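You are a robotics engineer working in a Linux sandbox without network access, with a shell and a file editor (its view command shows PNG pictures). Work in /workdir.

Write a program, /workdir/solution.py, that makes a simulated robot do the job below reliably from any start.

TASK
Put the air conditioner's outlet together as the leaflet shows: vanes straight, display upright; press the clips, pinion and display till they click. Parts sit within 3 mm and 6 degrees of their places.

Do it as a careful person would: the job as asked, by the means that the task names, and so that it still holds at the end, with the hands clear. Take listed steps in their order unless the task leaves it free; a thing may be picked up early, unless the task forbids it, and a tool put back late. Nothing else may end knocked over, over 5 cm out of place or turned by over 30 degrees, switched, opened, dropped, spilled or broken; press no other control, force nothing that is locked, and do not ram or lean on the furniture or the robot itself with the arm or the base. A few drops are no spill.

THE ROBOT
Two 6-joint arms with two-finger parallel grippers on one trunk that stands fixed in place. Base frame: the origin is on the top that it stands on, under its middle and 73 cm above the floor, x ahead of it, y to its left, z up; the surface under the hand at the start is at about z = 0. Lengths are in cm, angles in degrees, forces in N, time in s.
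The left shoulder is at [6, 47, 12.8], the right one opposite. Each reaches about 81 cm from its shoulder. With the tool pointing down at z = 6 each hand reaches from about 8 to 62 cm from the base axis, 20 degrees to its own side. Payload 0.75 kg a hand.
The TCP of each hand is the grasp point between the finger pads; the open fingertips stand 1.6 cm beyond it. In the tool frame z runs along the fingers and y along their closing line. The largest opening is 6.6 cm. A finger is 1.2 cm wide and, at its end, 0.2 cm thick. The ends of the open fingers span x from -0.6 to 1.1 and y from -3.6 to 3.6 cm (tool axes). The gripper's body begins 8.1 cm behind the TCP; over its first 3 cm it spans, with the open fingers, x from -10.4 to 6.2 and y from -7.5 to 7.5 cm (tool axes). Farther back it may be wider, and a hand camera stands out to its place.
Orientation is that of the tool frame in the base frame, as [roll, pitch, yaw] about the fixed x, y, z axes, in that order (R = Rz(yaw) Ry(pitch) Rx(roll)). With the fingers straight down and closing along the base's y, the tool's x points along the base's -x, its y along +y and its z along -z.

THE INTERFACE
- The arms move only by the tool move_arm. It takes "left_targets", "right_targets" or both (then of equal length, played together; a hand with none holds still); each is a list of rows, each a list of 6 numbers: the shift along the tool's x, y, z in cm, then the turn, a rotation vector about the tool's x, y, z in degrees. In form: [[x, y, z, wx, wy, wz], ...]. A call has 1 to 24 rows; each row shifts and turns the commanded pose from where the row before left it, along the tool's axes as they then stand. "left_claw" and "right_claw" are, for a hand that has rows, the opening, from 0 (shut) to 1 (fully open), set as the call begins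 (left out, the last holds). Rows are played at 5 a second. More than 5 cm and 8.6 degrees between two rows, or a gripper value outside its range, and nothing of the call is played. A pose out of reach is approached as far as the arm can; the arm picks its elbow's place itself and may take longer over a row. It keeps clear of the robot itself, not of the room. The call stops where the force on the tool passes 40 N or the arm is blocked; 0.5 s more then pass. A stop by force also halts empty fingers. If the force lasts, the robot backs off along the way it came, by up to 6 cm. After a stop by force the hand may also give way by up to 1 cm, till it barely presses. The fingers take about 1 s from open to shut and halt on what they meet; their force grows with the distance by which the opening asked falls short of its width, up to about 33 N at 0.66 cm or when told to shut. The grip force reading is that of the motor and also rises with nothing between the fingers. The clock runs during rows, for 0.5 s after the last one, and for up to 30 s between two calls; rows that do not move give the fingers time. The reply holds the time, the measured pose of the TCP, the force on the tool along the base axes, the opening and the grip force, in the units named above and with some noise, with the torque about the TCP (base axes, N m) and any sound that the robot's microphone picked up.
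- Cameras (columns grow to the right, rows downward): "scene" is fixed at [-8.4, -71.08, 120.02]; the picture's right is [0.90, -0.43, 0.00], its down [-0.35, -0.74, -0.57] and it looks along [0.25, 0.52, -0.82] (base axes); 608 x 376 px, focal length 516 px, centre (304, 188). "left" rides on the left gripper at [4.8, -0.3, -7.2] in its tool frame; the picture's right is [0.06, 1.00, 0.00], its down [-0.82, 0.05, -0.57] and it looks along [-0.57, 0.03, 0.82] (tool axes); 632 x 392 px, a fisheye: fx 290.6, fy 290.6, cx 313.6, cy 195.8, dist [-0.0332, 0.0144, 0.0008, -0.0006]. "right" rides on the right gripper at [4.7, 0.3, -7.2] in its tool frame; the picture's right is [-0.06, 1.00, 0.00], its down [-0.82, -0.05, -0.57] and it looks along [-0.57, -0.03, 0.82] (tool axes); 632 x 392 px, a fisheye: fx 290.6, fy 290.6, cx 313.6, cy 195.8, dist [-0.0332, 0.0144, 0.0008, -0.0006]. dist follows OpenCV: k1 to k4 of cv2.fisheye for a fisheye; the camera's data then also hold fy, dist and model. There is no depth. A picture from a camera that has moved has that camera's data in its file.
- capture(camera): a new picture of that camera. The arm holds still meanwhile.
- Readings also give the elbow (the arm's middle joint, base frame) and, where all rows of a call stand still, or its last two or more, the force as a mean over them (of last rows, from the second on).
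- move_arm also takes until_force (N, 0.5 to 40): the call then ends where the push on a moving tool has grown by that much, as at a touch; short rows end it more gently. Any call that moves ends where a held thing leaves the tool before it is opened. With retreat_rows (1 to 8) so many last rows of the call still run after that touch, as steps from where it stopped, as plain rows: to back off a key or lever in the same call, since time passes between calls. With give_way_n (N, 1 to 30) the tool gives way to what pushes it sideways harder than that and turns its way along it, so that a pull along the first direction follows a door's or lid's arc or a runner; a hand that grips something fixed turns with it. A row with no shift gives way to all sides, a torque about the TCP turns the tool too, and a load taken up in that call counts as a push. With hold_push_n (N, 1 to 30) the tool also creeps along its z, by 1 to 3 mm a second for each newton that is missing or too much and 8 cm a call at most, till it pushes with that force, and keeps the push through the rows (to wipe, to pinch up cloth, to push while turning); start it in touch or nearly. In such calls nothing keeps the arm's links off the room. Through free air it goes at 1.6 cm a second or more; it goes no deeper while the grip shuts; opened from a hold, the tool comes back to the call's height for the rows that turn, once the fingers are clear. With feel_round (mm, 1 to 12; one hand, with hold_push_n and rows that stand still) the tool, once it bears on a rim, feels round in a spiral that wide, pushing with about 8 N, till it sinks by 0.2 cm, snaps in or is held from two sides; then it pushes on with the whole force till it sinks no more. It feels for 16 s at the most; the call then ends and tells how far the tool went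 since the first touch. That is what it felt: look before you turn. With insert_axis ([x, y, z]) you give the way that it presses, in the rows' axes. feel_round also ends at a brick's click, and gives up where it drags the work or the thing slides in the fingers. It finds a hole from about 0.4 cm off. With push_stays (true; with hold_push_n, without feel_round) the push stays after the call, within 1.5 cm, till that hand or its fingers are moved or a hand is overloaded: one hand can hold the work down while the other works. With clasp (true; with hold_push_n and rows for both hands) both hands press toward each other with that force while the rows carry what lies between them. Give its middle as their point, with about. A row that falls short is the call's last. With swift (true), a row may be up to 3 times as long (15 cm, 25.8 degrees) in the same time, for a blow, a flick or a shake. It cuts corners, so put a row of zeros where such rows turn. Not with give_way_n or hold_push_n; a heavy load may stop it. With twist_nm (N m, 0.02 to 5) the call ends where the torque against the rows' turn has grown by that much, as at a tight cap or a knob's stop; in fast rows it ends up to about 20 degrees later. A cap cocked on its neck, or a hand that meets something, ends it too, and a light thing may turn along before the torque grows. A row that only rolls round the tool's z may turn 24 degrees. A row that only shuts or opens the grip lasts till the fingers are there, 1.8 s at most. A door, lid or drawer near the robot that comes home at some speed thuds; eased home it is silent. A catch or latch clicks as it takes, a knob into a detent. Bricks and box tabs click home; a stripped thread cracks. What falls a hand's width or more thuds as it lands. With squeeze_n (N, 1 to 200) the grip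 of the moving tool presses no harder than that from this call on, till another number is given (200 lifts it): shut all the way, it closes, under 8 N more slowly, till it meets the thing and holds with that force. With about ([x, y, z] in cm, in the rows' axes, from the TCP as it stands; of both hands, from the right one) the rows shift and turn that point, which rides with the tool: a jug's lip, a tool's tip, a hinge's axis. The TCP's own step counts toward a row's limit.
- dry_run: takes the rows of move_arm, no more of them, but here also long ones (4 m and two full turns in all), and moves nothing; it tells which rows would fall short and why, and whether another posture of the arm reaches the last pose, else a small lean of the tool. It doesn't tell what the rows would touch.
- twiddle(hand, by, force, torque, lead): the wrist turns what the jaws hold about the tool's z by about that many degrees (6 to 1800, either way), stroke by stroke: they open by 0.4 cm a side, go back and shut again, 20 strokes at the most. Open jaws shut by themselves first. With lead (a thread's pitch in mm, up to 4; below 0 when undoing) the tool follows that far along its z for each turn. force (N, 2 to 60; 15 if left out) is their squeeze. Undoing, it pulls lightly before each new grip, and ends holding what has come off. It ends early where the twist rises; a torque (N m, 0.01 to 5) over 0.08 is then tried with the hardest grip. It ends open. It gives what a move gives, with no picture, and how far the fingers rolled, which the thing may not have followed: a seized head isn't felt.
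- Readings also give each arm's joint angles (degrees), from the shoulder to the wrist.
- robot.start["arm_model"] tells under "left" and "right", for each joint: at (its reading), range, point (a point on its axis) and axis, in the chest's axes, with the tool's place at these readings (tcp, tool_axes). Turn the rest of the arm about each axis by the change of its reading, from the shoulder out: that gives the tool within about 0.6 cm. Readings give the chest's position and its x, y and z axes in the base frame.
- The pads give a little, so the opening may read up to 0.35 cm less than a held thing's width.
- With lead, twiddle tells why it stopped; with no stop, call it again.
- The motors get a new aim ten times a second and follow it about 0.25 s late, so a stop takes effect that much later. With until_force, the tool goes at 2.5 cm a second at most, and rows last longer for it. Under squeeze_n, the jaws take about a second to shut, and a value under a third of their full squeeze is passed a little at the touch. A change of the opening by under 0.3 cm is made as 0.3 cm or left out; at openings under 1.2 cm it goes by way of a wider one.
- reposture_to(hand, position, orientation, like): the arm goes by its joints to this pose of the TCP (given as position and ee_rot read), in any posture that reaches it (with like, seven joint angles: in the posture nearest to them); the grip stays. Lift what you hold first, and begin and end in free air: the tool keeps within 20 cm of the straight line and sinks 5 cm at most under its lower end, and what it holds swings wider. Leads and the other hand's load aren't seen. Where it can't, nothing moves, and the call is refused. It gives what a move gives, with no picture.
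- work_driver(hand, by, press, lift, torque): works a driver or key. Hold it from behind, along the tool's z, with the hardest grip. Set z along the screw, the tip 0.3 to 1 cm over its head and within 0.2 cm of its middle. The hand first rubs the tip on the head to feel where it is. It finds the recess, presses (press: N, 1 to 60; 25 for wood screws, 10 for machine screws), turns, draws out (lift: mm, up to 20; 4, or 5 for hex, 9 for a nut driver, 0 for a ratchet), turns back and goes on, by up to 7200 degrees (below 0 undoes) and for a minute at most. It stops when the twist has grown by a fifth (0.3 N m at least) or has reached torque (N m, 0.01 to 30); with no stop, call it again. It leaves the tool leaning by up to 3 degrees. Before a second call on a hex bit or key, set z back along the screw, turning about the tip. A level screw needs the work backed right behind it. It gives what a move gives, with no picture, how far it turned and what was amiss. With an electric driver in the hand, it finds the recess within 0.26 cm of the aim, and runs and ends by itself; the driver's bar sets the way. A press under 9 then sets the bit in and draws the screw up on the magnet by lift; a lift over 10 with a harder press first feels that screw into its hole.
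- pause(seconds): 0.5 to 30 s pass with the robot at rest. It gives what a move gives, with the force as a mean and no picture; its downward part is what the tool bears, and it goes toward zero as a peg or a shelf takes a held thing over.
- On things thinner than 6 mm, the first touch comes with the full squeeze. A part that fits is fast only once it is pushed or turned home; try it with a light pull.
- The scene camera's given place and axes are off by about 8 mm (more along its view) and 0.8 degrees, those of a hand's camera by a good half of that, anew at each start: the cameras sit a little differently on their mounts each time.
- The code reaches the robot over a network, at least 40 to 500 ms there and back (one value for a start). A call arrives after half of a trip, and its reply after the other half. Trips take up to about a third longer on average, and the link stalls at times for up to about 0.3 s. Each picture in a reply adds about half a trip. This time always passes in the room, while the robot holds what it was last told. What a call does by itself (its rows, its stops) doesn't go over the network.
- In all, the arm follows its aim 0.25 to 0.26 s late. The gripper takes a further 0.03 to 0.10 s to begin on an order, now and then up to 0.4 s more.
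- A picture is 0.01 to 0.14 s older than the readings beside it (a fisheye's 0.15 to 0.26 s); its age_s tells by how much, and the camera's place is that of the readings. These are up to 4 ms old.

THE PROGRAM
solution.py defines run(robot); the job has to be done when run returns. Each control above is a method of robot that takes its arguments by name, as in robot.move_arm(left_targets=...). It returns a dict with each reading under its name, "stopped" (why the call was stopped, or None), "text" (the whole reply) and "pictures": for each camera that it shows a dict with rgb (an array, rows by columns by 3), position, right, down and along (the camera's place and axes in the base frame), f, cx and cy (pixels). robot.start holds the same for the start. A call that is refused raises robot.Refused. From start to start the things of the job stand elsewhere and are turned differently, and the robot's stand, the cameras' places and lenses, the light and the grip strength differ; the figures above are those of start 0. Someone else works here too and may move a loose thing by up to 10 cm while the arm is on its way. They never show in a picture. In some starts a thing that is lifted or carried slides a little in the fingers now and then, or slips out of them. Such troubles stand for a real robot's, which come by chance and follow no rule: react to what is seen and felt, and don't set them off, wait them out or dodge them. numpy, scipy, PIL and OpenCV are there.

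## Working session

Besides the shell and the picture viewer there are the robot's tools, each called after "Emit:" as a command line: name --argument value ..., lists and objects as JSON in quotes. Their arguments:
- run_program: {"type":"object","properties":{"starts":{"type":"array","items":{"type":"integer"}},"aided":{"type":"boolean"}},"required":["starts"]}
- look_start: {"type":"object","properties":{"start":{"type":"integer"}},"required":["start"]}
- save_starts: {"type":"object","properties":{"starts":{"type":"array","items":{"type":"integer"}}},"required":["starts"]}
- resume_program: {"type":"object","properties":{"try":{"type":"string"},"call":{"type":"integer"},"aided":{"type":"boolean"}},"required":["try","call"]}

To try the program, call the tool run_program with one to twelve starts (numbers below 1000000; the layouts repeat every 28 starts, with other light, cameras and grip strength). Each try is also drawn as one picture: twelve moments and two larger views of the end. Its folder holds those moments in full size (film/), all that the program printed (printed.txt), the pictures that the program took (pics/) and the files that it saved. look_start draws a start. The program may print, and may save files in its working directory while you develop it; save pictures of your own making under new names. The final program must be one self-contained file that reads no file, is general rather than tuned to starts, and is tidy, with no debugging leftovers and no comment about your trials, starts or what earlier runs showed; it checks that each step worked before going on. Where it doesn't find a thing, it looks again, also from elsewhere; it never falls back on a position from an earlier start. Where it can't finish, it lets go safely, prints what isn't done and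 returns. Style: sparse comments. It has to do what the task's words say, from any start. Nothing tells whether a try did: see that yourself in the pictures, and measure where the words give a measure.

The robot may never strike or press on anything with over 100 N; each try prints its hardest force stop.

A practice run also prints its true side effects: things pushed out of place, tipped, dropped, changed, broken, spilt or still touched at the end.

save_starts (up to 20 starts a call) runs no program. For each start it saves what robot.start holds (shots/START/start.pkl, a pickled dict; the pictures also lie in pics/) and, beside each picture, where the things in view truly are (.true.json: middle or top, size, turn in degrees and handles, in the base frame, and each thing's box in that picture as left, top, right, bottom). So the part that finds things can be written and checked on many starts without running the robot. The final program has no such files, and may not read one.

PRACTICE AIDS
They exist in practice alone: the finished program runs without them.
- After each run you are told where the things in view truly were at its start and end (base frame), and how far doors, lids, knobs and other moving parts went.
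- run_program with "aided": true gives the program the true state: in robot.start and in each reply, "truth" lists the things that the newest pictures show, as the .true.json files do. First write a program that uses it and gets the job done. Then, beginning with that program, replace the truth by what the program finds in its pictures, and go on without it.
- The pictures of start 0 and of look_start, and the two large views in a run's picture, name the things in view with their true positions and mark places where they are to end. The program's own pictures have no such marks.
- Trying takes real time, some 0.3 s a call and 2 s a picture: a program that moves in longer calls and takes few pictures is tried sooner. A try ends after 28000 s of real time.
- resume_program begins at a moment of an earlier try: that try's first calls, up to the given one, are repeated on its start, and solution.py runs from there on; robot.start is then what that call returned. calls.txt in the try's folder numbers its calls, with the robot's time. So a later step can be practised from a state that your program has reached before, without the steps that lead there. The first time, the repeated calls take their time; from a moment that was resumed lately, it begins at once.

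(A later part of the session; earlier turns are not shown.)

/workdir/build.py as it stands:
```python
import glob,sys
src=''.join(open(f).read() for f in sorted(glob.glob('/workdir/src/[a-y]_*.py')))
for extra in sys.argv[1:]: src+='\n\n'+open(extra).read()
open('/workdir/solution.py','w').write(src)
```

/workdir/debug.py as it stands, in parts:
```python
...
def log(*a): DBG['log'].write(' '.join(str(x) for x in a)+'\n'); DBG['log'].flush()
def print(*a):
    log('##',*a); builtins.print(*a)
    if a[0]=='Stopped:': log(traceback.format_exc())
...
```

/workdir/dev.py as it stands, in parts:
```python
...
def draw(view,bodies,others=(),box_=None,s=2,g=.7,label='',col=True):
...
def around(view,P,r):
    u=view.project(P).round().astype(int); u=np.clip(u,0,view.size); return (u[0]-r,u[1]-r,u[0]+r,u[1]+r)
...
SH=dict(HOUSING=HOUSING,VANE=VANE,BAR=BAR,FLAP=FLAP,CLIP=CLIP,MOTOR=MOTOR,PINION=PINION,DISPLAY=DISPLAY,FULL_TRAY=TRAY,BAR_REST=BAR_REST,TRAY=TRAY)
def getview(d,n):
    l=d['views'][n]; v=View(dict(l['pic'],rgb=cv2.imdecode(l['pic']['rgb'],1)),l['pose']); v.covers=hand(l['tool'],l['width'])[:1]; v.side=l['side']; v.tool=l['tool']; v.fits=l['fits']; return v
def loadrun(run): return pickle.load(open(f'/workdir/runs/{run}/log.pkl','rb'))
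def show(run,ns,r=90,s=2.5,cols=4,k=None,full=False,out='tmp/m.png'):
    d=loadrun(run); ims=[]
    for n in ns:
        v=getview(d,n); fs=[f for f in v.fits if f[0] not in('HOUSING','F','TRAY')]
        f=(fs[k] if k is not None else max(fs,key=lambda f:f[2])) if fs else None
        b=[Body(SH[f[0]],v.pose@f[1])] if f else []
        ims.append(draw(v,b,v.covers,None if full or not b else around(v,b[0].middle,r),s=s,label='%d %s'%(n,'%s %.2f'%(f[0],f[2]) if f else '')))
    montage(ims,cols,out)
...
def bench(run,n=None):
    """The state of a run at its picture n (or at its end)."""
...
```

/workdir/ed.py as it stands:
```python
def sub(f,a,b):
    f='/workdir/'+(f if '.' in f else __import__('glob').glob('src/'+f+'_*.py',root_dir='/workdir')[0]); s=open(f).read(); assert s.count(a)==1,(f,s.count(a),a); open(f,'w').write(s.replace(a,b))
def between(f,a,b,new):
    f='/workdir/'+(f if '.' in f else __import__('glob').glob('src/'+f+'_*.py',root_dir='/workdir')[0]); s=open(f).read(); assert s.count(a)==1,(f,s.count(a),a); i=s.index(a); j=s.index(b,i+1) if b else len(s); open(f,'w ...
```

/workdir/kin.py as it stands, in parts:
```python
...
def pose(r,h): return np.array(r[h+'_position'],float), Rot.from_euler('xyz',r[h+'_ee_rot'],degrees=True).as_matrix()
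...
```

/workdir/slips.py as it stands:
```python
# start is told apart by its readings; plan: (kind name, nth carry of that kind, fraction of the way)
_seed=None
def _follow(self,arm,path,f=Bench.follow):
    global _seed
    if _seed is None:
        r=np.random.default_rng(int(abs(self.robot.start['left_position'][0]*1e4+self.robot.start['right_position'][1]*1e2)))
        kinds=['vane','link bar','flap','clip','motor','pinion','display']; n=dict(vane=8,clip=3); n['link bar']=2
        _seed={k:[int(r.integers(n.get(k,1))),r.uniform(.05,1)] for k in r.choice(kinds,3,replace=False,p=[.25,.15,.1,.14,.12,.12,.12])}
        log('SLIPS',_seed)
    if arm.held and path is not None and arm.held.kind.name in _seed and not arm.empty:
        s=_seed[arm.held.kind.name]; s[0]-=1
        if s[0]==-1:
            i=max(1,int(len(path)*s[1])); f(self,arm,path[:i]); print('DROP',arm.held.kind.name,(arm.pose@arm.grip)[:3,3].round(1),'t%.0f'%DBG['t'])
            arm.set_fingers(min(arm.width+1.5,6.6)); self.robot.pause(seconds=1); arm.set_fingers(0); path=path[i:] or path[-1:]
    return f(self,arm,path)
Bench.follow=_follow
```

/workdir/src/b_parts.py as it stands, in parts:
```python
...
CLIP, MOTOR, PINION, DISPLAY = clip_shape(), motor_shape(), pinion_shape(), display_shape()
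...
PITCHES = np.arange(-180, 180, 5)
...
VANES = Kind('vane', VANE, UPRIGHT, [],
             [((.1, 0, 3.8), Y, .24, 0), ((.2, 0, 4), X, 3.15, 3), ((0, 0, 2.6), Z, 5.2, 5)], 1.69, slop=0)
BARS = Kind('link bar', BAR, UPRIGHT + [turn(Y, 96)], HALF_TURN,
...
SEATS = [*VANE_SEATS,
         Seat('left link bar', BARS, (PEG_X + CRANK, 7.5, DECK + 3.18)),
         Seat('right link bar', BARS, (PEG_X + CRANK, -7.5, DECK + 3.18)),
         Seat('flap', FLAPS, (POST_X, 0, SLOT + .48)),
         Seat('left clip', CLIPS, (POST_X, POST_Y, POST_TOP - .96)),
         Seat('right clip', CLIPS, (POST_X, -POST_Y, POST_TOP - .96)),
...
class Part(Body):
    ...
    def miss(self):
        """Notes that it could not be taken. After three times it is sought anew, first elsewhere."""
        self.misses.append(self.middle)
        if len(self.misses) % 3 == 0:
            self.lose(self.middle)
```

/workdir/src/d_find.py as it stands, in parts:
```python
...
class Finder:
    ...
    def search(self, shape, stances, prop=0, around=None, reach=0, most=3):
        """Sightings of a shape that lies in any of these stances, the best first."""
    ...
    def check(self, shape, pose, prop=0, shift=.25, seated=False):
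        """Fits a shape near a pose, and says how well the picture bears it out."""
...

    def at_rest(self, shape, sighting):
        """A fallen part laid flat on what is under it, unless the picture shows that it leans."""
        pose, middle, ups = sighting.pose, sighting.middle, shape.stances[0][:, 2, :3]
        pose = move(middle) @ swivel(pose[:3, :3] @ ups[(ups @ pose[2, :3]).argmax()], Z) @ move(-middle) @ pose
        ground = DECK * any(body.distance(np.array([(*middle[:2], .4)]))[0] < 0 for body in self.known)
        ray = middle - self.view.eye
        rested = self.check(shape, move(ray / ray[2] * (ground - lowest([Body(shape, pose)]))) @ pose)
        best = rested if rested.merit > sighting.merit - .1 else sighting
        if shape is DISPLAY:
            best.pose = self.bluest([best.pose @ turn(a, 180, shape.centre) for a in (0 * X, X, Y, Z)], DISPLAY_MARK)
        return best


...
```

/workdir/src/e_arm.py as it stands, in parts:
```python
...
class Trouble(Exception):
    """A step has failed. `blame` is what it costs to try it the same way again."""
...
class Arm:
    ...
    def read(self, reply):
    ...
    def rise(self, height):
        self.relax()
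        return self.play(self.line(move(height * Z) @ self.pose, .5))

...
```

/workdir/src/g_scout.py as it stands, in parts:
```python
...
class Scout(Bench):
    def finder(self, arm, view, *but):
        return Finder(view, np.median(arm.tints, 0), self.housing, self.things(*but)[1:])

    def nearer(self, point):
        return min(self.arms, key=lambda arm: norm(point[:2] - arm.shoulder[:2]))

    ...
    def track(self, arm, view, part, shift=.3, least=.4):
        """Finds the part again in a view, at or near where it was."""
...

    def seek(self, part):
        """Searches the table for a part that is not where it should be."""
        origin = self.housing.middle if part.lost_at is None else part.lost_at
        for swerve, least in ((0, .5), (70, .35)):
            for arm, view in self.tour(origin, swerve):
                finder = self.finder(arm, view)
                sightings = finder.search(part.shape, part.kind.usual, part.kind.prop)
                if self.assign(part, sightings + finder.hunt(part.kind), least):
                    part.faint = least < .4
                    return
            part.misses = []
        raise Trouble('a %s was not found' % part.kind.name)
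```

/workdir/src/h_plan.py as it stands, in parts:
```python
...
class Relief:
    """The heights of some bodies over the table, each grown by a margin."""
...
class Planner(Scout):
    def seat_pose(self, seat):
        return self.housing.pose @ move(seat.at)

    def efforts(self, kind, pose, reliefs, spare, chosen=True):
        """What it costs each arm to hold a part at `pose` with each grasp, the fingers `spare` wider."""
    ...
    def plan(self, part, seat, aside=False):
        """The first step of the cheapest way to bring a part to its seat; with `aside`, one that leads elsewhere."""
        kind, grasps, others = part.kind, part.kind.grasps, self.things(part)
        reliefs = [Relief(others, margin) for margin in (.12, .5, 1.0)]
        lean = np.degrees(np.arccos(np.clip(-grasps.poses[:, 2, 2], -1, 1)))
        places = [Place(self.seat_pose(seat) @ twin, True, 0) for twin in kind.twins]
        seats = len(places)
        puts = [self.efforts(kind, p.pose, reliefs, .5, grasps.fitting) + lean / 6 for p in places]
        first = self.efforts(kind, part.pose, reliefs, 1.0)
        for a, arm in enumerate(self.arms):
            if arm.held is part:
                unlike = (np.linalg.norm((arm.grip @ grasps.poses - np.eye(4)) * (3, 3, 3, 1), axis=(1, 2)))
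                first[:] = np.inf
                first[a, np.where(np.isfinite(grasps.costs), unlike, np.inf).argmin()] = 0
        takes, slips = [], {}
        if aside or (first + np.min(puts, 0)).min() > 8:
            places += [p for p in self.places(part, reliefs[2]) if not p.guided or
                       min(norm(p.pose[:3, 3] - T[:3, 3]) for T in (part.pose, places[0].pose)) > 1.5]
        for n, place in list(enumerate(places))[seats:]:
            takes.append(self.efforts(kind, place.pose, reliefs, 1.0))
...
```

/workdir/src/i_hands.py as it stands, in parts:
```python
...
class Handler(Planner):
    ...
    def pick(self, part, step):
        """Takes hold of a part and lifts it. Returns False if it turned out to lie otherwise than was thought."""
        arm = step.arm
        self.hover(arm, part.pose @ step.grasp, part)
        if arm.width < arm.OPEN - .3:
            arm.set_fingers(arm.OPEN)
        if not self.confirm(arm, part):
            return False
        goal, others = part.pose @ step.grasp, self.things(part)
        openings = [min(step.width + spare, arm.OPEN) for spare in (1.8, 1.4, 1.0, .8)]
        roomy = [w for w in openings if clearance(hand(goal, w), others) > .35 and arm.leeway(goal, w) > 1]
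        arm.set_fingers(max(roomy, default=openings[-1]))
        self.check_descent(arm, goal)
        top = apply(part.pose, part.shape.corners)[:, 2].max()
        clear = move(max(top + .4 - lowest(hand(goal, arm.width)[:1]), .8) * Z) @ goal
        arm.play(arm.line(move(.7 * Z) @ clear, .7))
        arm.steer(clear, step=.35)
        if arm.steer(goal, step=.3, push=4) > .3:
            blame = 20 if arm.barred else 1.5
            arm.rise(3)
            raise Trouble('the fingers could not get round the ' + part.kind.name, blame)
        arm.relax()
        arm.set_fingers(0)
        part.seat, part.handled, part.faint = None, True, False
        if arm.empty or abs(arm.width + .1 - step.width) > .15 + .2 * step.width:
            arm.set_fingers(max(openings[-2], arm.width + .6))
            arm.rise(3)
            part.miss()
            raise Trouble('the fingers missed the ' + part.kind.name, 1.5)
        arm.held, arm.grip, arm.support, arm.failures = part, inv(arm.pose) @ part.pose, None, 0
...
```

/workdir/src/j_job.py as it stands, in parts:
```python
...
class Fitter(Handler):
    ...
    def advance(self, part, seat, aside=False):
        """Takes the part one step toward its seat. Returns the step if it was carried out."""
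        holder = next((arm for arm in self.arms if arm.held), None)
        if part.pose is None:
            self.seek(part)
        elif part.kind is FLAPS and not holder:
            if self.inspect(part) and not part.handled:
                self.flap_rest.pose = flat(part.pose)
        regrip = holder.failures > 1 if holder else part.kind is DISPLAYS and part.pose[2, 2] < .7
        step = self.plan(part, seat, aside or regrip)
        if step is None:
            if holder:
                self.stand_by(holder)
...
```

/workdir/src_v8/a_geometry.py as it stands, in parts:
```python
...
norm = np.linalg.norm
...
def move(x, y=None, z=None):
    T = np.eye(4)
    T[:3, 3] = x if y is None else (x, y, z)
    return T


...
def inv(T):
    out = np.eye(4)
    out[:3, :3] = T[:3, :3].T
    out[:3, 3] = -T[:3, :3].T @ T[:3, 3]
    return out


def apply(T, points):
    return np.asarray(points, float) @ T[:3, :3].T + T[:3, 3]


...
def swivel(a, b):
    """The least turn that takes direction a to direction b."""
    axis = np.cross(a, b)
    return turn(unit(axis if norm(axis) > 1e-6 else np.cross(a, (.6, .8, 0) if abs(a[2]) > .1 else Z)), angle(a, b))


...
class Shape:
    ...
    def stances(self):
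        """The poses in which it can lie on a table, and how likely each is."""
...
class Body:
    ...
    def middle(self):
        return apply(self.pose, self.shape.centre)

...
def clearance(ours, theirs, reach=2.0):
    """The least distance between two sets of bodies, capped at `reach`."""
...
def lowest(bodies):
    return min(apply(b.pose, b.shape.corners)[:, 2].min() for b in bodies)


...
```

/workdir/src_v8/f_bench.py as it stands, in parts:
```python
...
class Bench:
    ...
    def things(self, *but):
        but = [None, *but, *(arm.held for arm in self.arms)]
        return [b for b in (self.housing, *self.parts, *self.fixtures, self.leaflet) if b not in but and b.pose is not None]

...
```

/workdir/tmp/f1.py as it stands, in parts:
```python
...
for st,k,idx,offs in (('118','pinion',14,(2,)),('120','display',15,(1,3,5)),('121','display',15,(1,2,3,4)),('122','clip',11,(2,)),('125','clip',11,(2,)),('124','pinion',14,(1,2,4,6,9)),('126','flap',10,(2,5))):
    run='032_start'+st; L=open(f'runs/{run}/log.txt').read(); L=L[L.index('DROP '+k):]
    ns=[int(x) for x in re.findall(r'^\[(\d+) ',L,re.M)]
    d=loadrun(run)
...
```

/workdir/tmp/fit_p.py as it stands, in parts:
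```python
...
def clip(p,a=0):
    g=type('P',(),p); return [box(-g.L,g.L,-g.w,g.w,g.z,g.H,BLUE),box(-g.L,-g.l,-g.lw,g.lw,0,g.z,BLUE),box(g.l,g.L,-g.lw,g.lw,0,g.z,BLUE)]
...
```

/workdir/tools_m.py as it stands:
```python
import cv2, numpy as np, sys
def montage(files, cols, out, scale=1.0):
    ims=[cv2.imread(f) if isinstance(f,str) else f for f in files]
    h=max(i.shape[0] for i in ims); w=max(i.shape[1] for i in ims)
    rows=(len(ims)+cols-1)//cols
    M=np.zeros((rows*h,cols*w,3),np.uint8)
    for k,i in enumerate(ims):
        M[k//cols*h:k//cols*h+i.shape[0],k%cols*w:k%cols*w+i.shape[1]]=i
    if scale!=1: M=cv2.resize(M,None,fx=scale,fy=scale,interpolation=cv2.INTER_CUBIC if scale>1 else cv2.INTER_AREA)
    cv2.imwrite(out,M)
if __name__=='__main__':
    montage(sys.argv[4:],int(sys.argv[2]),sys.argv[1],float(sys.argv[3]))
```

```bash
cd /workdir && export OMP_NUM_THREADS=1 OPENBLAS_NUM_THREADS=1 && sed -n 120,224p src/c_vision.py; python3 -c "
exec(open('dev.py').read())
d=loadrun('033_start129'); ims=[]
for n in (98,99,100,206,207,209,210,211):
    v=getview(d,n); fs=[f for f in v.fits if f[0] in('VANE','CLIP')]; f=fs[0] if n!=99 else fs[-1]; b=[Body(SH[f[0]],v.pose@f[1])]
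    ims.append(draw(v,b,v.covers,around(v,b[0].middle,100),s=2.2,g=.5,label='%d %.2f'%(n,f[2])))
montage(ims,4,'tmp/m.png')"
```

```text
        self.leeway = 1.2 + bodies[0].shape.rough * view.focal[0] / norm(bodies[0].middle - view.eye)

    def __len__(self):
        return len(self.points)

    def agreement(self, motions, most=200):
        """How well the picture's gradients follow the outline under each of many motions."""
        i = slice(None, None, 1 + len(self) // most)
        moved = self.points[i] @ motions[:, :3, :3].transpose(0, 2, 1) + motions[:, None, :3, 3]
        pixels = self.view.project(moved)
        gx, gy = (dot(self.view.sample(pixels, slope), self.contrast[i]) for slope in self.view.slopes)
        nx, ny = self.normals[i].T
        across = np.maximum(gx * nx + gy * ny - .7 * abs(gx * ny - gy * nx), 0)
        return across / (across + .05 + .3 * np.minimum(self.strength[i], 1)) @ self.weight[i] / self.weight[i].sum()

    def candidates(self, span):
        """Up to three likely places of each edge along its normal: offsets (px) and qualities."""
        s = np.arange(-span - 1.5, span + 1.51, .5)
        profile = self.view.sample(self.pixels[:, None] + s[:, None] * self.normals[:, None])
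        line, light = dot(profile, self.contrast[:, None]), dot(profile, np.ones(3) / 3)
        hue = dot(profile, self.hue[:, None]) / (light + 10)
        level = (light[:, 4:] + light[:, :-4]) / 2 + 25
        rise = np.maximum(line[:, 4:] - line[:, :-4], (hue[:, 4:] - hue[:, :-4]) * (level - 15))
        a, b, c = rise[:, :-2], rise[:, 1:-1], rise[:, 2:]
        relative = np.maximum(b - 2.5, 0) / level[:, 1:-1]
        quality = relative / (relative + .03 + .2 * np.minimum(self.strength, 1)[:, None]) * ((b >= a) & (b > c))
        offset = s[3:-3] + np.clip(.25 * (a - c) / np.minimum(a - 2 * b + c, -1e-6), -.25, .25)
        best = np.argsort(-quality, axis=1)[:, :3]
        return np.take_along_axis(offset, best, 1), np.take_along_axis(quality, best, 1)

    def match(self, found, shift, sigma):
        """Residuals to the most likely candidates, and their weights."""
        offset, quality = found
        miss = offset - shift[:, None]
        likely = quality / (1 + (miss / sigma) ** 2) ** 2
        rows, best = np.arange(len(miss)), likely.argmax(1)
        return miss[rows, best], likely[rows, best] * self.weight

    def sensitivity(self, about):
        """Pixels along each normal per cm and per degree of a motion round `about`."""
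        g = np.stack([((self.view.project(self.points + .001 * e) - self.pixels) * self.normals).sum(1) / .001
                      for e in (X, Y, Z)], 1)
        return np.hstack([g, np.radians(np.cross(self.points - about, g))])

    def support(self, behind=(), own=0.0):
        """The share of the outline that the picture bears out.

        Edges that the bodies `behind` would explain count for little, and it falls if under `own` are left.
        """
        if len(self) < 8:
            return 0.0
        offset, quality = self.candidates(self.leeway + .8)
        weight = self.weight
        if behind:
            one, other = (cast(self.view.eye, self.view.rays(self.pixels + k * self.normals), behind)[2] for k in (-4, 4))
            weight = np.where(norm(one - other, axis=1) > 20, .1 * weight, weight)
        borne = (np.minimum(quality / .55, 1) * (abs(offset) < self.leeway)).max(1)
        return float(borne @ weight / max(weight.sum(), own * self.weight.sum()))


def spread(pose, shift, tilt):
    """Covariance of a motion, from deviations (cm, degrees) along the axes of `pose`."""
    A = np.zeros((6, 6))
    A[:3, :3] = pose[:3, :3] * shift
    A[3:, 3:] = pose[:3, :3] * tilt
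    return A @ A.T


def fit(view, bodies, about, cov, others=(), tries=0, spans=(7, 4, 2.5)):
    """The common motion of `bodies`, round `about` with prior `cov`, that lays their edges on the picture's.

    Returns the motion, the share of the outline borne out, and the covariance that is left.
    """
    def outline(v):
        D = nudge(v, about)
        return Outline(view, [Body(b.shape, D @ b.pose) for b in bodies], others)

    def refine(v):
        info = prior
        for span in spans:
            lines = outline(v)
            if len(lines) < 12:
                return 0.0, v, prior
            found, J, step = lines.candidates(span), lines.sensitivity(about + v[:3]), np.zeros(6)
            trust = min(.5, 150 / len(lines)) * (1.2 / lines.leeway) ** 2
            for sigma in np.linspace(span * .6, span * .3, 4):
                miss, w = lines.match(found, J @ step, sigma)
                info = (J.T * w * trust) @ J + prior
                step += np.linalg.solve(info, J.T @ (w * trust * miss) - prior @ (v + step))
            v = gap(np.eye(4), nudge(step, about + v[:3]) @ nudge(v, about), about)
        return outline(v).support(), v, info

    prior = np.linalg.inv(cov)
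    starts = [np.zeros(6)]
    lines = outline(starts[0]) if tries else ()
    if len(lines) >= 12:
        rng = np.random.default_rng(len(lines))
        root, pool = np.linalg.cholesky(cov), np.zeros((1, 6))
        for scale in (1.0, .35, .15):
            pool = np.vstack([pool, np.repeat(pool, 480 // len(pool), 0) + scale * rng.normal(size=(480, 6)) @ root.T])
            score = lines.agreement(nudges(pool, about)) - .002 * ((pool @ prior) * pool).sum(1)
            pool = pool[np.argsort(-score)[:12]]
        starts += list(pool[:3 * tries:3])
    support, v, info = max(map(refine, starts), key=lambda r: r[0] - .002 * r[1] @ prior @ r[1])
    return nudge(v, about), support, np.linalg.inv(info)
```

View /workdir/tmp/m.png

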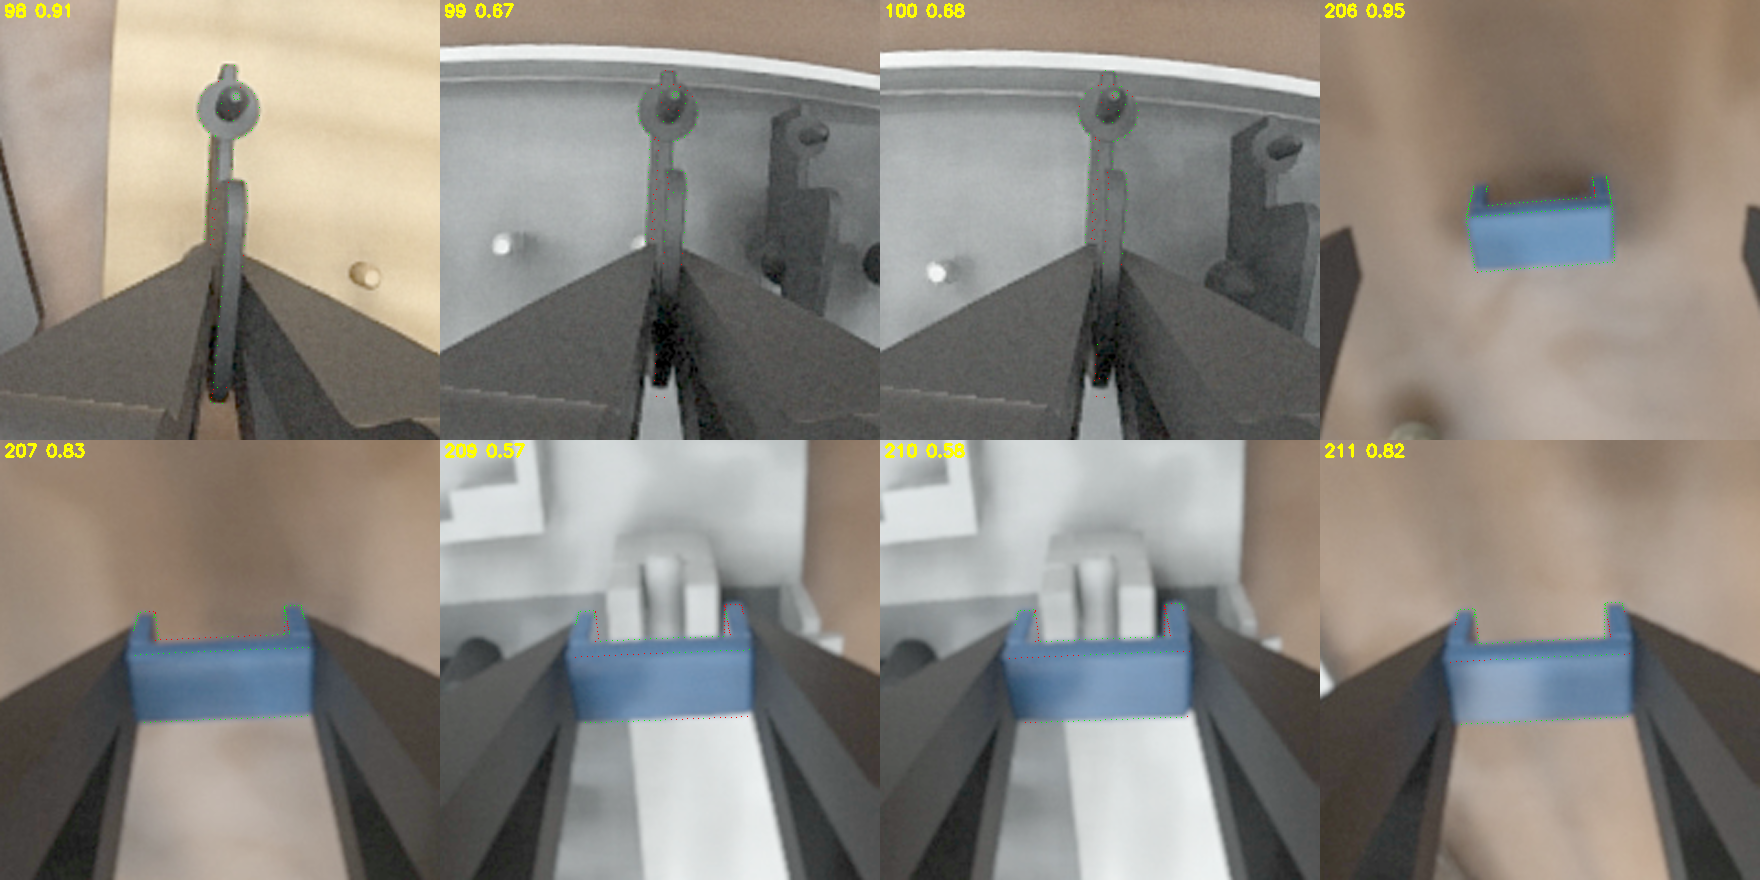

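```bash
cd /workdir && export OMP_NUM_THREADS=1 OPENBLAS_NUM_THREADS=1 && cat > tmp/f3.py <<'E'
exec(open('dev.py').read())
import re
def after(run,key):
    L=open(f'runs/{run}/log.txt').read(); L=L[L.index(key):]
    return [int(x) for x in re.findall(r'^\[(\d+) ',L,re.M)]
ims=[]
n=after('033_start128','NO PLAN vane 2')[0]
b,d=bench('033_start128',n); p=min(b.parts[:8],key=lambda p:p.middle[2]); print(p.middle,p.pose[2,:3],apply(inv(b.housing.pose),p.middle))
v=getview(d,n); ims.append(draw(v,[p],v.covers,around(v,p.middle,110),s=2))
g=VANES.grasps; pit=np.tile(PITCHES,len(g.costs)//72); pin=np.arange(len(pit))//(72*6)
for ms in ((.12,.5,1.),(.02,.5,1.)):
  rel=[Relief(b.things(p),m) for m in ms]
  for sp in (1.,.5):
    e=b.efforts(VANES,p.pose,rel,sp); k=np.isfinite(e).any(0); print(ms,sp,sorted(set(zip(pin[k].tolist(),pit[k].tolist()))))
d=loadrun('033_start118'); ns=after('033_start118','DROP pinion')
for n in ns[1:4]:
    v=getview(d,n); ims.append(draw(v,[],v.covers,around(v,np.array([25.3,-15,2]),110),s=2,label=n))
montage(ims,4,'tmp/m.png')
E
python3 tmp/f3.py
```

```text
[24.89  8.54  1.49] [-0.05 -1.   -0.  ] [-2.78 10.72  1.49]
(0.12, 0.5, 1.0) 1.0 []
(0.12, 0.5, 1.0) 0.5 []
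(0.02, 0.5, 1.0) 1.0 [(1, 120)]
(0.02, 0.5, 1.0) 0.5 [(1, 100), (1, 105), (1, 110), (1, 115), (1, 125), (1, 130), (1, 135), (2, 125)]
```

View /workdir/tmp/m.png

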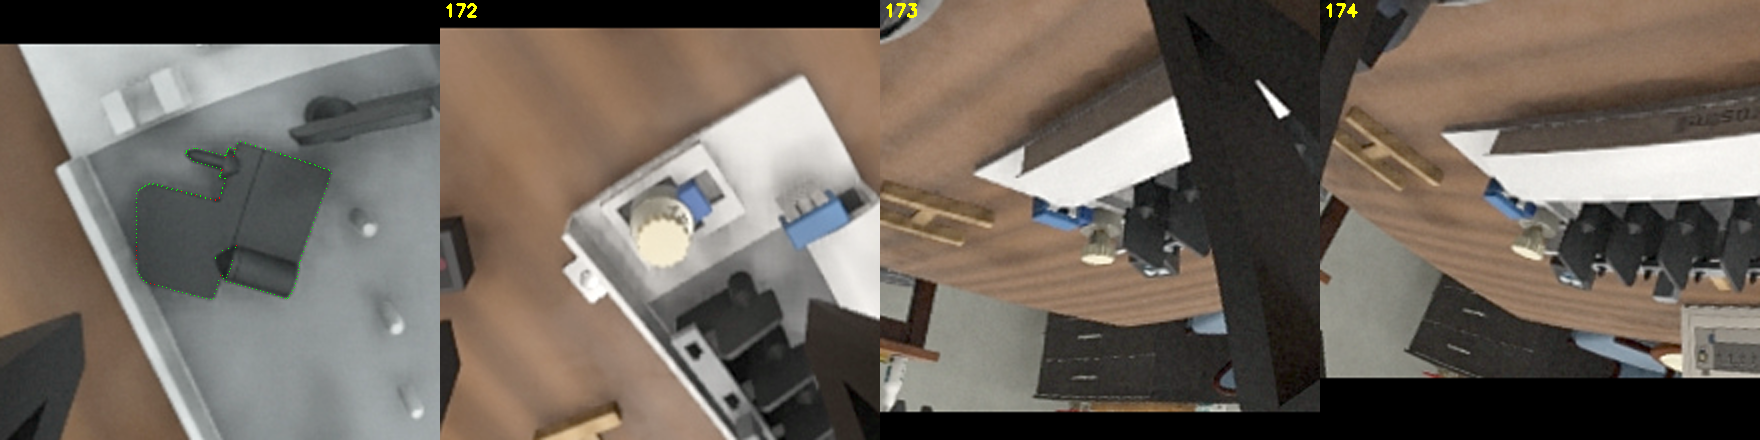

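```bash
cd /workdir && export OMP_NUM_THREADS=1 OPENBLAS_NUM_THREADS=1 && L=runs/033_start124/log.txt; n=$(grep -n "PLAN left link bar t1718" $L | cut -d: -f1); tail -n +$n $L | cut -c1-125 | grep -v "check BAR 0.[0-4]" | head -24; N=$(tail -n +$n $L | grep -o "^\[[0-9]*" | tr -d '[' | head -3 | tr '\n' ','); python3 -c "
exec(open('dev.py').read())
show('033_start124',[$N],r=130,s=2,cols=3)"
```

```text
PLAN left link bar t1718 c874 right from [  7.4 -25.5   0.6] lean (-22, 0) w 1.28 -> [15.8 23.6  0.1] lean (55, 0) slop 20 up
[119 r c877]
     fingers 2.08 -> 2.06 f 0 moved [ 0.1 -0.2 -0. ]
      steer step 0.35 push None from [ 1.1  0.9  7.7  0.2 -0.1  0. ]
        cmd  -0.8  -0.6  -3.5 | off   1.3   0.3   6.9    0.5  -0.1   0.1 | F   2.7   0.6   1.4 b 1.7 push -2.3
        cmd  -0.9  -0.2  -3.5 | off   1.5   0.4   5.6    0.8  -0.1   0.1 | F   1.6   0.3   5.2 b 4.7 push 0.8
        cmd  -1.1  -0.3  -3.5 | off  -0.2  -0.1   1.2    0.1   0.1   0.2 | F   0.4   0.9   4.4 b 3.3 push -0.6
        cmd   0.1   0.1  -1.7 | off  -0.8  -0.2   0.0   -0.2   0.1   0.1 | F  -2.0   0.8   6.2 b 4.9 push 1.0
      steer step 0.3 push 4 from [-0.8 -0.2 15.5 -0.2  0.1  0.1]
        cmd   0.6   0.2  -3.0 | off  -0.4  -0.3  15.0   -0.1  -0.1  -0.1 | F  -0.4   0.6  18.4 b 15.7 push 11.8
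   > rise
        cmd   0.0   0.0   5.5 | off  -0.4  -0.2  15.4   -0.1  -0.0  -0.2 | F   2.8   0.2   1.8 b 4.1 push 0.2
## the fingers could not get round the link bar
PLAN left link bar t1749 c886 right from [  7.5 -25.8   0.6] lean (-35, 0) w 1.28 -> [14.4  2.   0. ] lean (45, 0) slop 15 up
     fingers 6.60 -> 6.61 f 0 moved [0.  0.1 0.1]
[120 r c890]
     check BAR 0.68 sup 0.76 shown 1.00 [ 0.05  0.29 -0.24 -5.36  0.21 -0.29] [  7.53 -25.49   0.37]
     check BAR 0.65 sup 0.73 shown 0.99 [-0.01  0.03 -0.01 -1.6   0.06 -0.  ] [  7.51 -25.44   0.56]
     fingers 2.08 -> 2.06 f 0 moved [ 0.1 -0.1  0.1]
      steer step 0.35 push None from [ 3.1 -0.4  6.8  0.4  0.1  0.4]
        cmd  -2.2   0.2  -3.5 | off   3.2   0.1   4.1    0.3  -0.0  -0.0 | F  -2.2  -0.1   3.4 b 3.1 push -0.8
        cmd  -2.3  -0.1  -3.5 | off   1.8   0.1   2.1    0.3   0.0  -0.1 | F   1.1   0.4   4.2 b 3.4 push -0.5
        cmd  -1.3  -0.1  -2.6 | off   1.3  -0.1  -0.5    0.4  -0.0  -0.2 | F   1.6   0.5   4.8 b 4.1 push 0.2
      steer step 0.3 push 4 from [ 1.3 -0.1 14.1  0.4 -0.  -0.2]
```

View /workdir/tmp/m.png

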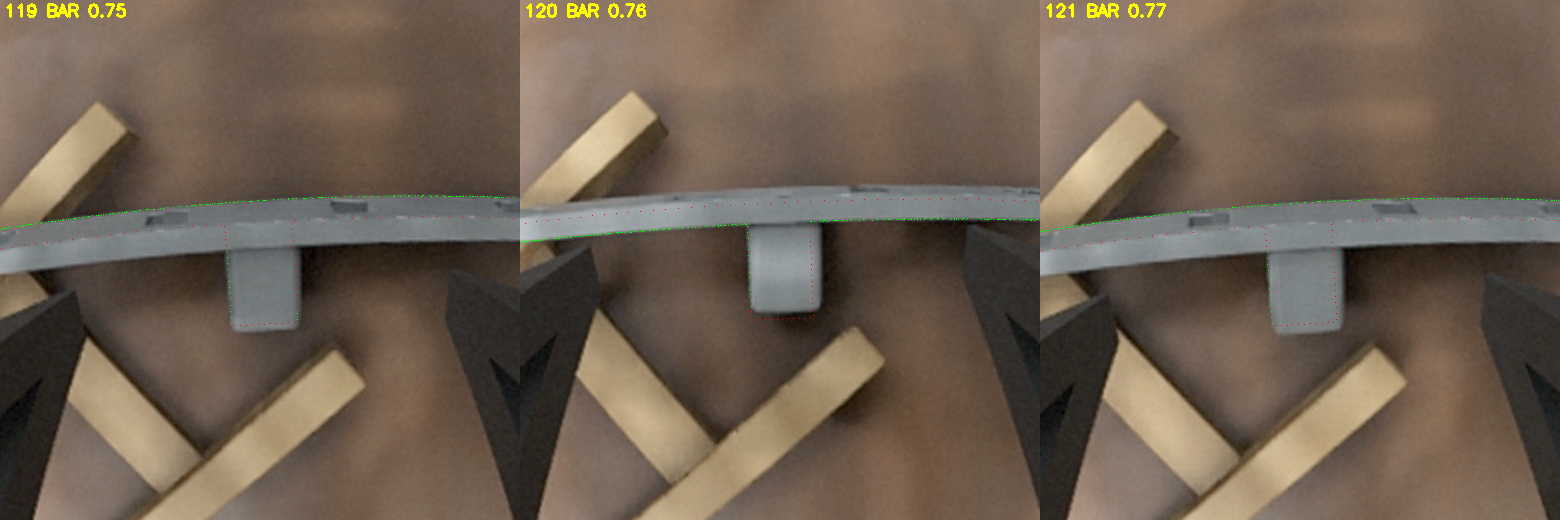

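```bash
cd /workdir && export OMP_NUM_THREADS=1 OPENBLAS_NUM_THREADS=1 && cat > tmp/e1.py <<'E'
from ed import *
between('d',"    def at_rest(self","        if shape is DISPLAY:\n            best.pose","""    def at_rest(self, shape, sighting):
        \"\"\"A fallen part, moved along the line of sight onto what is under it. It lies flat unless it is seen to lean.\"\"\"
        def grounded(pose):
            ray = (self.view.eye - middle) / (self.view.eye - middle)[2]
            poses = [move((rise - lowest([Body(shape, pose)])) * ray) @ pose for rise in np.arange(0, 5, .1)]
            return next((T for T in poses if clearance([Body(shape, T)], self.known) > -.08), pose)

        pose, middle, ups = sighting.pose, sighting.middle, shape.stances[0][:, 2, :3]
        level = move(middle) @ swivel(pose[:3, :3] @ ups[(ups @ pose[2, :3]).argmax()], Z) @ move(-middle) @ pose
        options = (self.check(shape, grounded(level)), .1), (self.check(shape, grounded(pose), 3), .05), (sighting, 0)
        best = max(options, key=lambda option: option[0].merit + option[1])[0]
""")
sub('g',"""    def seek(self, part):
        \"\"\"Searches the table for a part that is not where it should be.\"\"\"
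""","""    def seek(self, part, seat):
        \"\"\"Searches the table for a part that is not where it should be. It may also have fallen into its seat.\"\"\"
""")
sub('g',"""                finder = self.finder(arm, view)
                sightings = finder.search(part.shape, part.kind.usual, part.kind.prop)
""","""                finder = self.finder(arm, view)
                seated = finder.check(part.shape, self.seat_pose(seat), 5, .3, True)
                if part.handled and seated.merit > .6 and not part.misses:
                    part.pose, part.fallen = seated.pose, False
                    return
                sightings = finder.search(part.shape, part.kind.usual, part.kind.prop)
""")
sub('h',"""    def seat_pose(self, seat):
        return self.housing.pose @ move(seat.at)

""","")
sub('g',"""    def nearer(self, point):""","""    def seat_pose(self, seat):
        return self.housing.pose @ move(seat.at)

    def nearer(self, point):""")
sub('j',"self.seek(part)","self.seek(part, seat)")
sub('h',"""        first = self.efforts(kind, part.pose, reliefs, 1.0)
""","""        first = self.efforts(kind, part.pose, reliefs, 1.0)
        if part.fallen:
            first = np.minimum(first, 30 + self.efforts(kind, part.pose, [Relief(others, .03), *reliefs[1:]], .7))
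""")
sub('i',"for spare in (1.8, 1.4, 1.0, .8)]","for spare in (1.8, 1.4, 1.0, .75)]")
sub('b',"((0, 0, 2.6), Z, 5.2, 5)], 1.69","((0, 0, 2.6), Z, 5.2, 5), ((1.565, 0, 1.4), X, 4.41, 12)],\n             1.69")
sub('i',"""            arm.rise(3)
            raise Trouble('the fingers could not""","""            arm.rise(3)
            part.miss()
            raise Trouble('the fingers could not""")
E
PYTHONPATH=$PYTHONPATH:/workdir python3 tmp/e1.py; cat > tmp/f2.py <<'E'
exec(open('dev.py').read())
def lean_of(T): return round(float(np.degrees(np.arctan2(-T[2, 0], -T[2, 2])))), round(float(np.degrees(np.arcsin(np.clip(abs(T[2, 1]), 0, 1)))))
ims=[]
for st,idx,ns in (('033_start124',(8,9),(117,118,119,120)),('033_start128',range(8),(75,)),('032_start122',(11,),(168,)),('032_start124',(14,),(196,198)),('032_start121',(15,),(194,))):
  for n in ns:
    b,d=bench(st,n); v=getview(d,n); arm=getattr(b,v.side)
    if st=='033_start124': p=min((b.parts[i] for i in idx if b.parts[i].pose is not None),key=lambda p:norm(p.middle-(7,-25,0)))
    else: p=min((b.parts[i] for i in idx if b.parts[i].pose is not None),key=lambda p:p.middle[2])
    p.handled=p.fallen=True; i=b.parts.index(p)
    before=p.middle; t=time.time()
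    ok=b.track(arm,v,p,.5); f=b.finder(arm,v,p); m=f.check(p.shape,p.pose).merit
    s=b.plan(p,SEATS[1 if i<8 else i]) if '128' in st else None
    print(st,n,ok,'%.2f'%m,before,p.middle,'up',p.pose[2,:3],'%.0fs'%(time.time()-t),s and (s.width,s.arm.side,lean_of(p.pose@s.grasp),s.end[:3,3],lean_of(s.end@s.grasp),s.place.pose[2,:3],s.final))
    ims.append(draw(v,[p],v.covers,around(v,p.middle,100),s=1.5,label='%s %d'%(st[-3:],n)))
montage(ims,5,'tmp/m.png')
d=loadrun('033_start118')
for n in range(168,176):
    b,d=bench('033_start118',n); v=getview(d,n); b.parts[14].pose=None; f=b.finder(getattr(b,v.side),v); s=f.check(PINION,b.seat_pose(SEATS[14]),5,.3,True); print(n,'%.2f'%s.merit,s.middle,'empty display seat %.2f'%f.check(DISPLAY,b.seat_pose(SEATS[15]),5,.3,True).merit)
E
python3 tmp/f2.py
```

```text
033_start124 117 True 0.69 [  7.48 -25.59   1.05] [  7.48 -25.61   1.03] up [-0.92 -0.07 -0.38] 2s None
033_start124 118 True 0.71 [  7.39 -25.46   0.56] [  7.39 -25.25   1.68] up [-0.99 -0.01 -0.12] 2s None
033_start124 119 True 0.52 [  7.48 -25.81   0.58] [  7.39 -25.72   1.51] up [-1.   -0.   -0.08] 3s None
033_start124 120 True 0.71 [  7.51 -25.44   0.56] [  7.42 -25.21   1.68] up [-0.99 -0.   -0.13] 2s None
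033_start128 75 True 0.46 [30.25 10.51  3.6 ] [29.71 10.96  5.13] up [-0.01 -0.01  1.  ] 6s (np.float64(0.24), 'left', (0, 1), array([29.05,  7.06,  0.8 ]), (0, 0), array([0., 0., 1.]), np.True_)
032_start122 168 True 0.82 [18.59  2.9   0.17] [18.59  2.97  0.71] up [-0.  0.  1.] 3s None
032_start124 196 True 0.87 [ 34.11 -21.58   1.51] [ 33.64 -21.8    3.75] up [ 0. -0.  1.] 2s None
032_start124 198 True 0.72 [ 33.77 -21.52   1.66] [ 33.64 -21.82   3.75] up [-0.  0.  1.] 2s None
032_start121 194 True 0.67 [17.05  5.87  1.04] [17.07  5.87  1.1 ] up [-0. -0. -1.] 3s None
168 0.20 [ 25.47 -14.69   3.82] empty display seat 0.00
169 0.00 [ 25.26 -15.     3.75] empty display seat 0.00
170 0.00 [ 25.26 -15.     3.75] empty display seat 0.00
171 0.69 [ 25.32 -14.93   3.79] empty display seat 0.00
172 0.68 [ 25.25 -14.9    3.78] empty display seat 0.00
173 0.75 [ 25.29 -15.01   3.85] empty display seat 0.00
174 0.84 [ 25.28 -14.99   3.8 ] empty display seat 0.00
175 0.85 [ 25.27 -14.94   3.83] empty display seat 0.02
```

View /workdir/tmp/m.png

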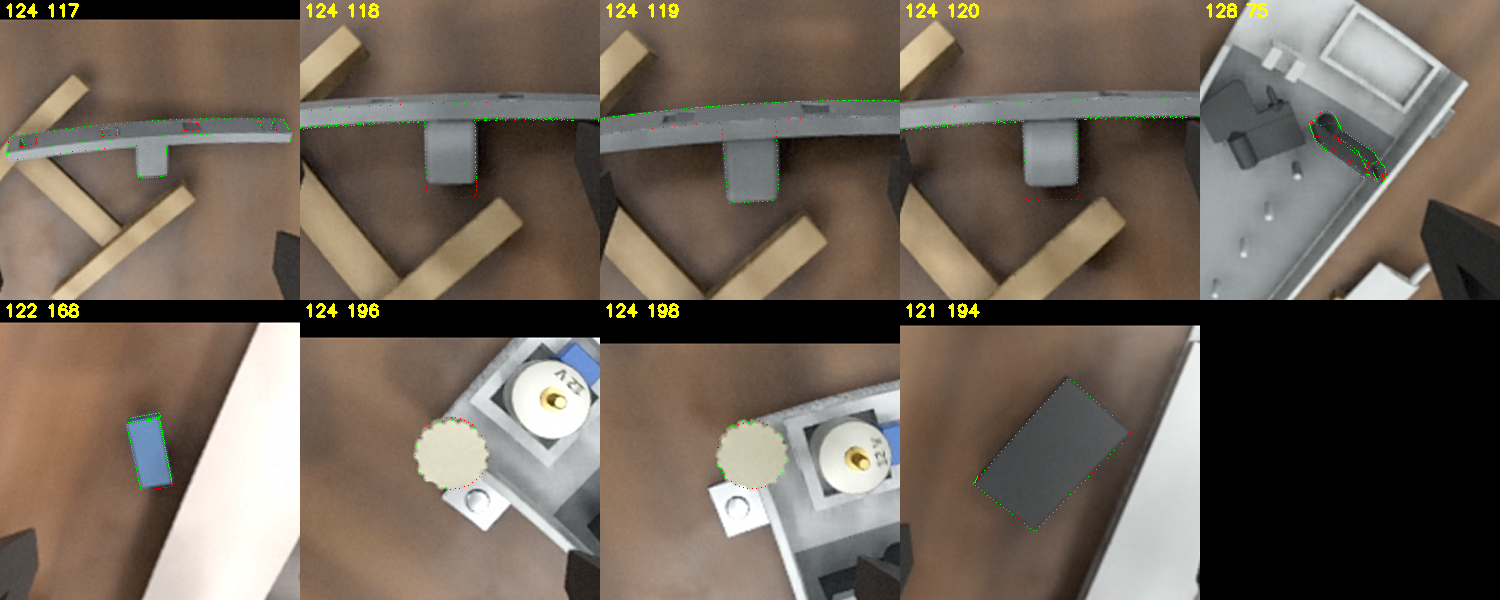

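```bash
cd /workdir && export OMP_NUM_THREADS=1 OPENBLAS_NUM_THREADS=1 && cat > tmp/f3.py <<'E'
exec(open('dev.py').read())
import re
def lean_of(T): return round(float(np.degrees(np.arctan2(-T[2, 0], -T[2, 2])))), round(float(np.degrees(np.arcsin(np.clip(abs(T[2, 1]), 0, 1)))))
def after(run,key):
    L=open(f'runs/{run}/log.txt').read(); L=L[L.index(key):]
    return [int(x) for x in re.findall(r'^\[(\d+) ',L,re.M)]
n=after('033_start128','NO PLAN vane 2')[0]
b,d=bench('033_start128',n); p=min(b.parts[:8],key=lambda p:p.middle[2]); p.fallen=p.handled=True; v=getview(d,n)
print(b.track(getattr(b,v.side),v,p),p.middle)
t=time.time(); s=b.plan(p,SEATS[1]); print(time.time()-t,s and (s.width,s.arm.side,lean_of(p.pose@s.grasp),s.end[:3,3],lean_of(s.end@s.grasp),s.place.pose[2,:3],s.final))
E
python3 tmp/f3.py; python3 build.py debug.py slips.py
```

```text
True [24.89  8.54  1.49]
12.674765825271606 (np.float64(3.15), 'left', (-20, 3), array([12.22, 14.73,  0.64]), (-20, 3), array([-0.05, -1.  ,  0.  ]), np.False_)
```

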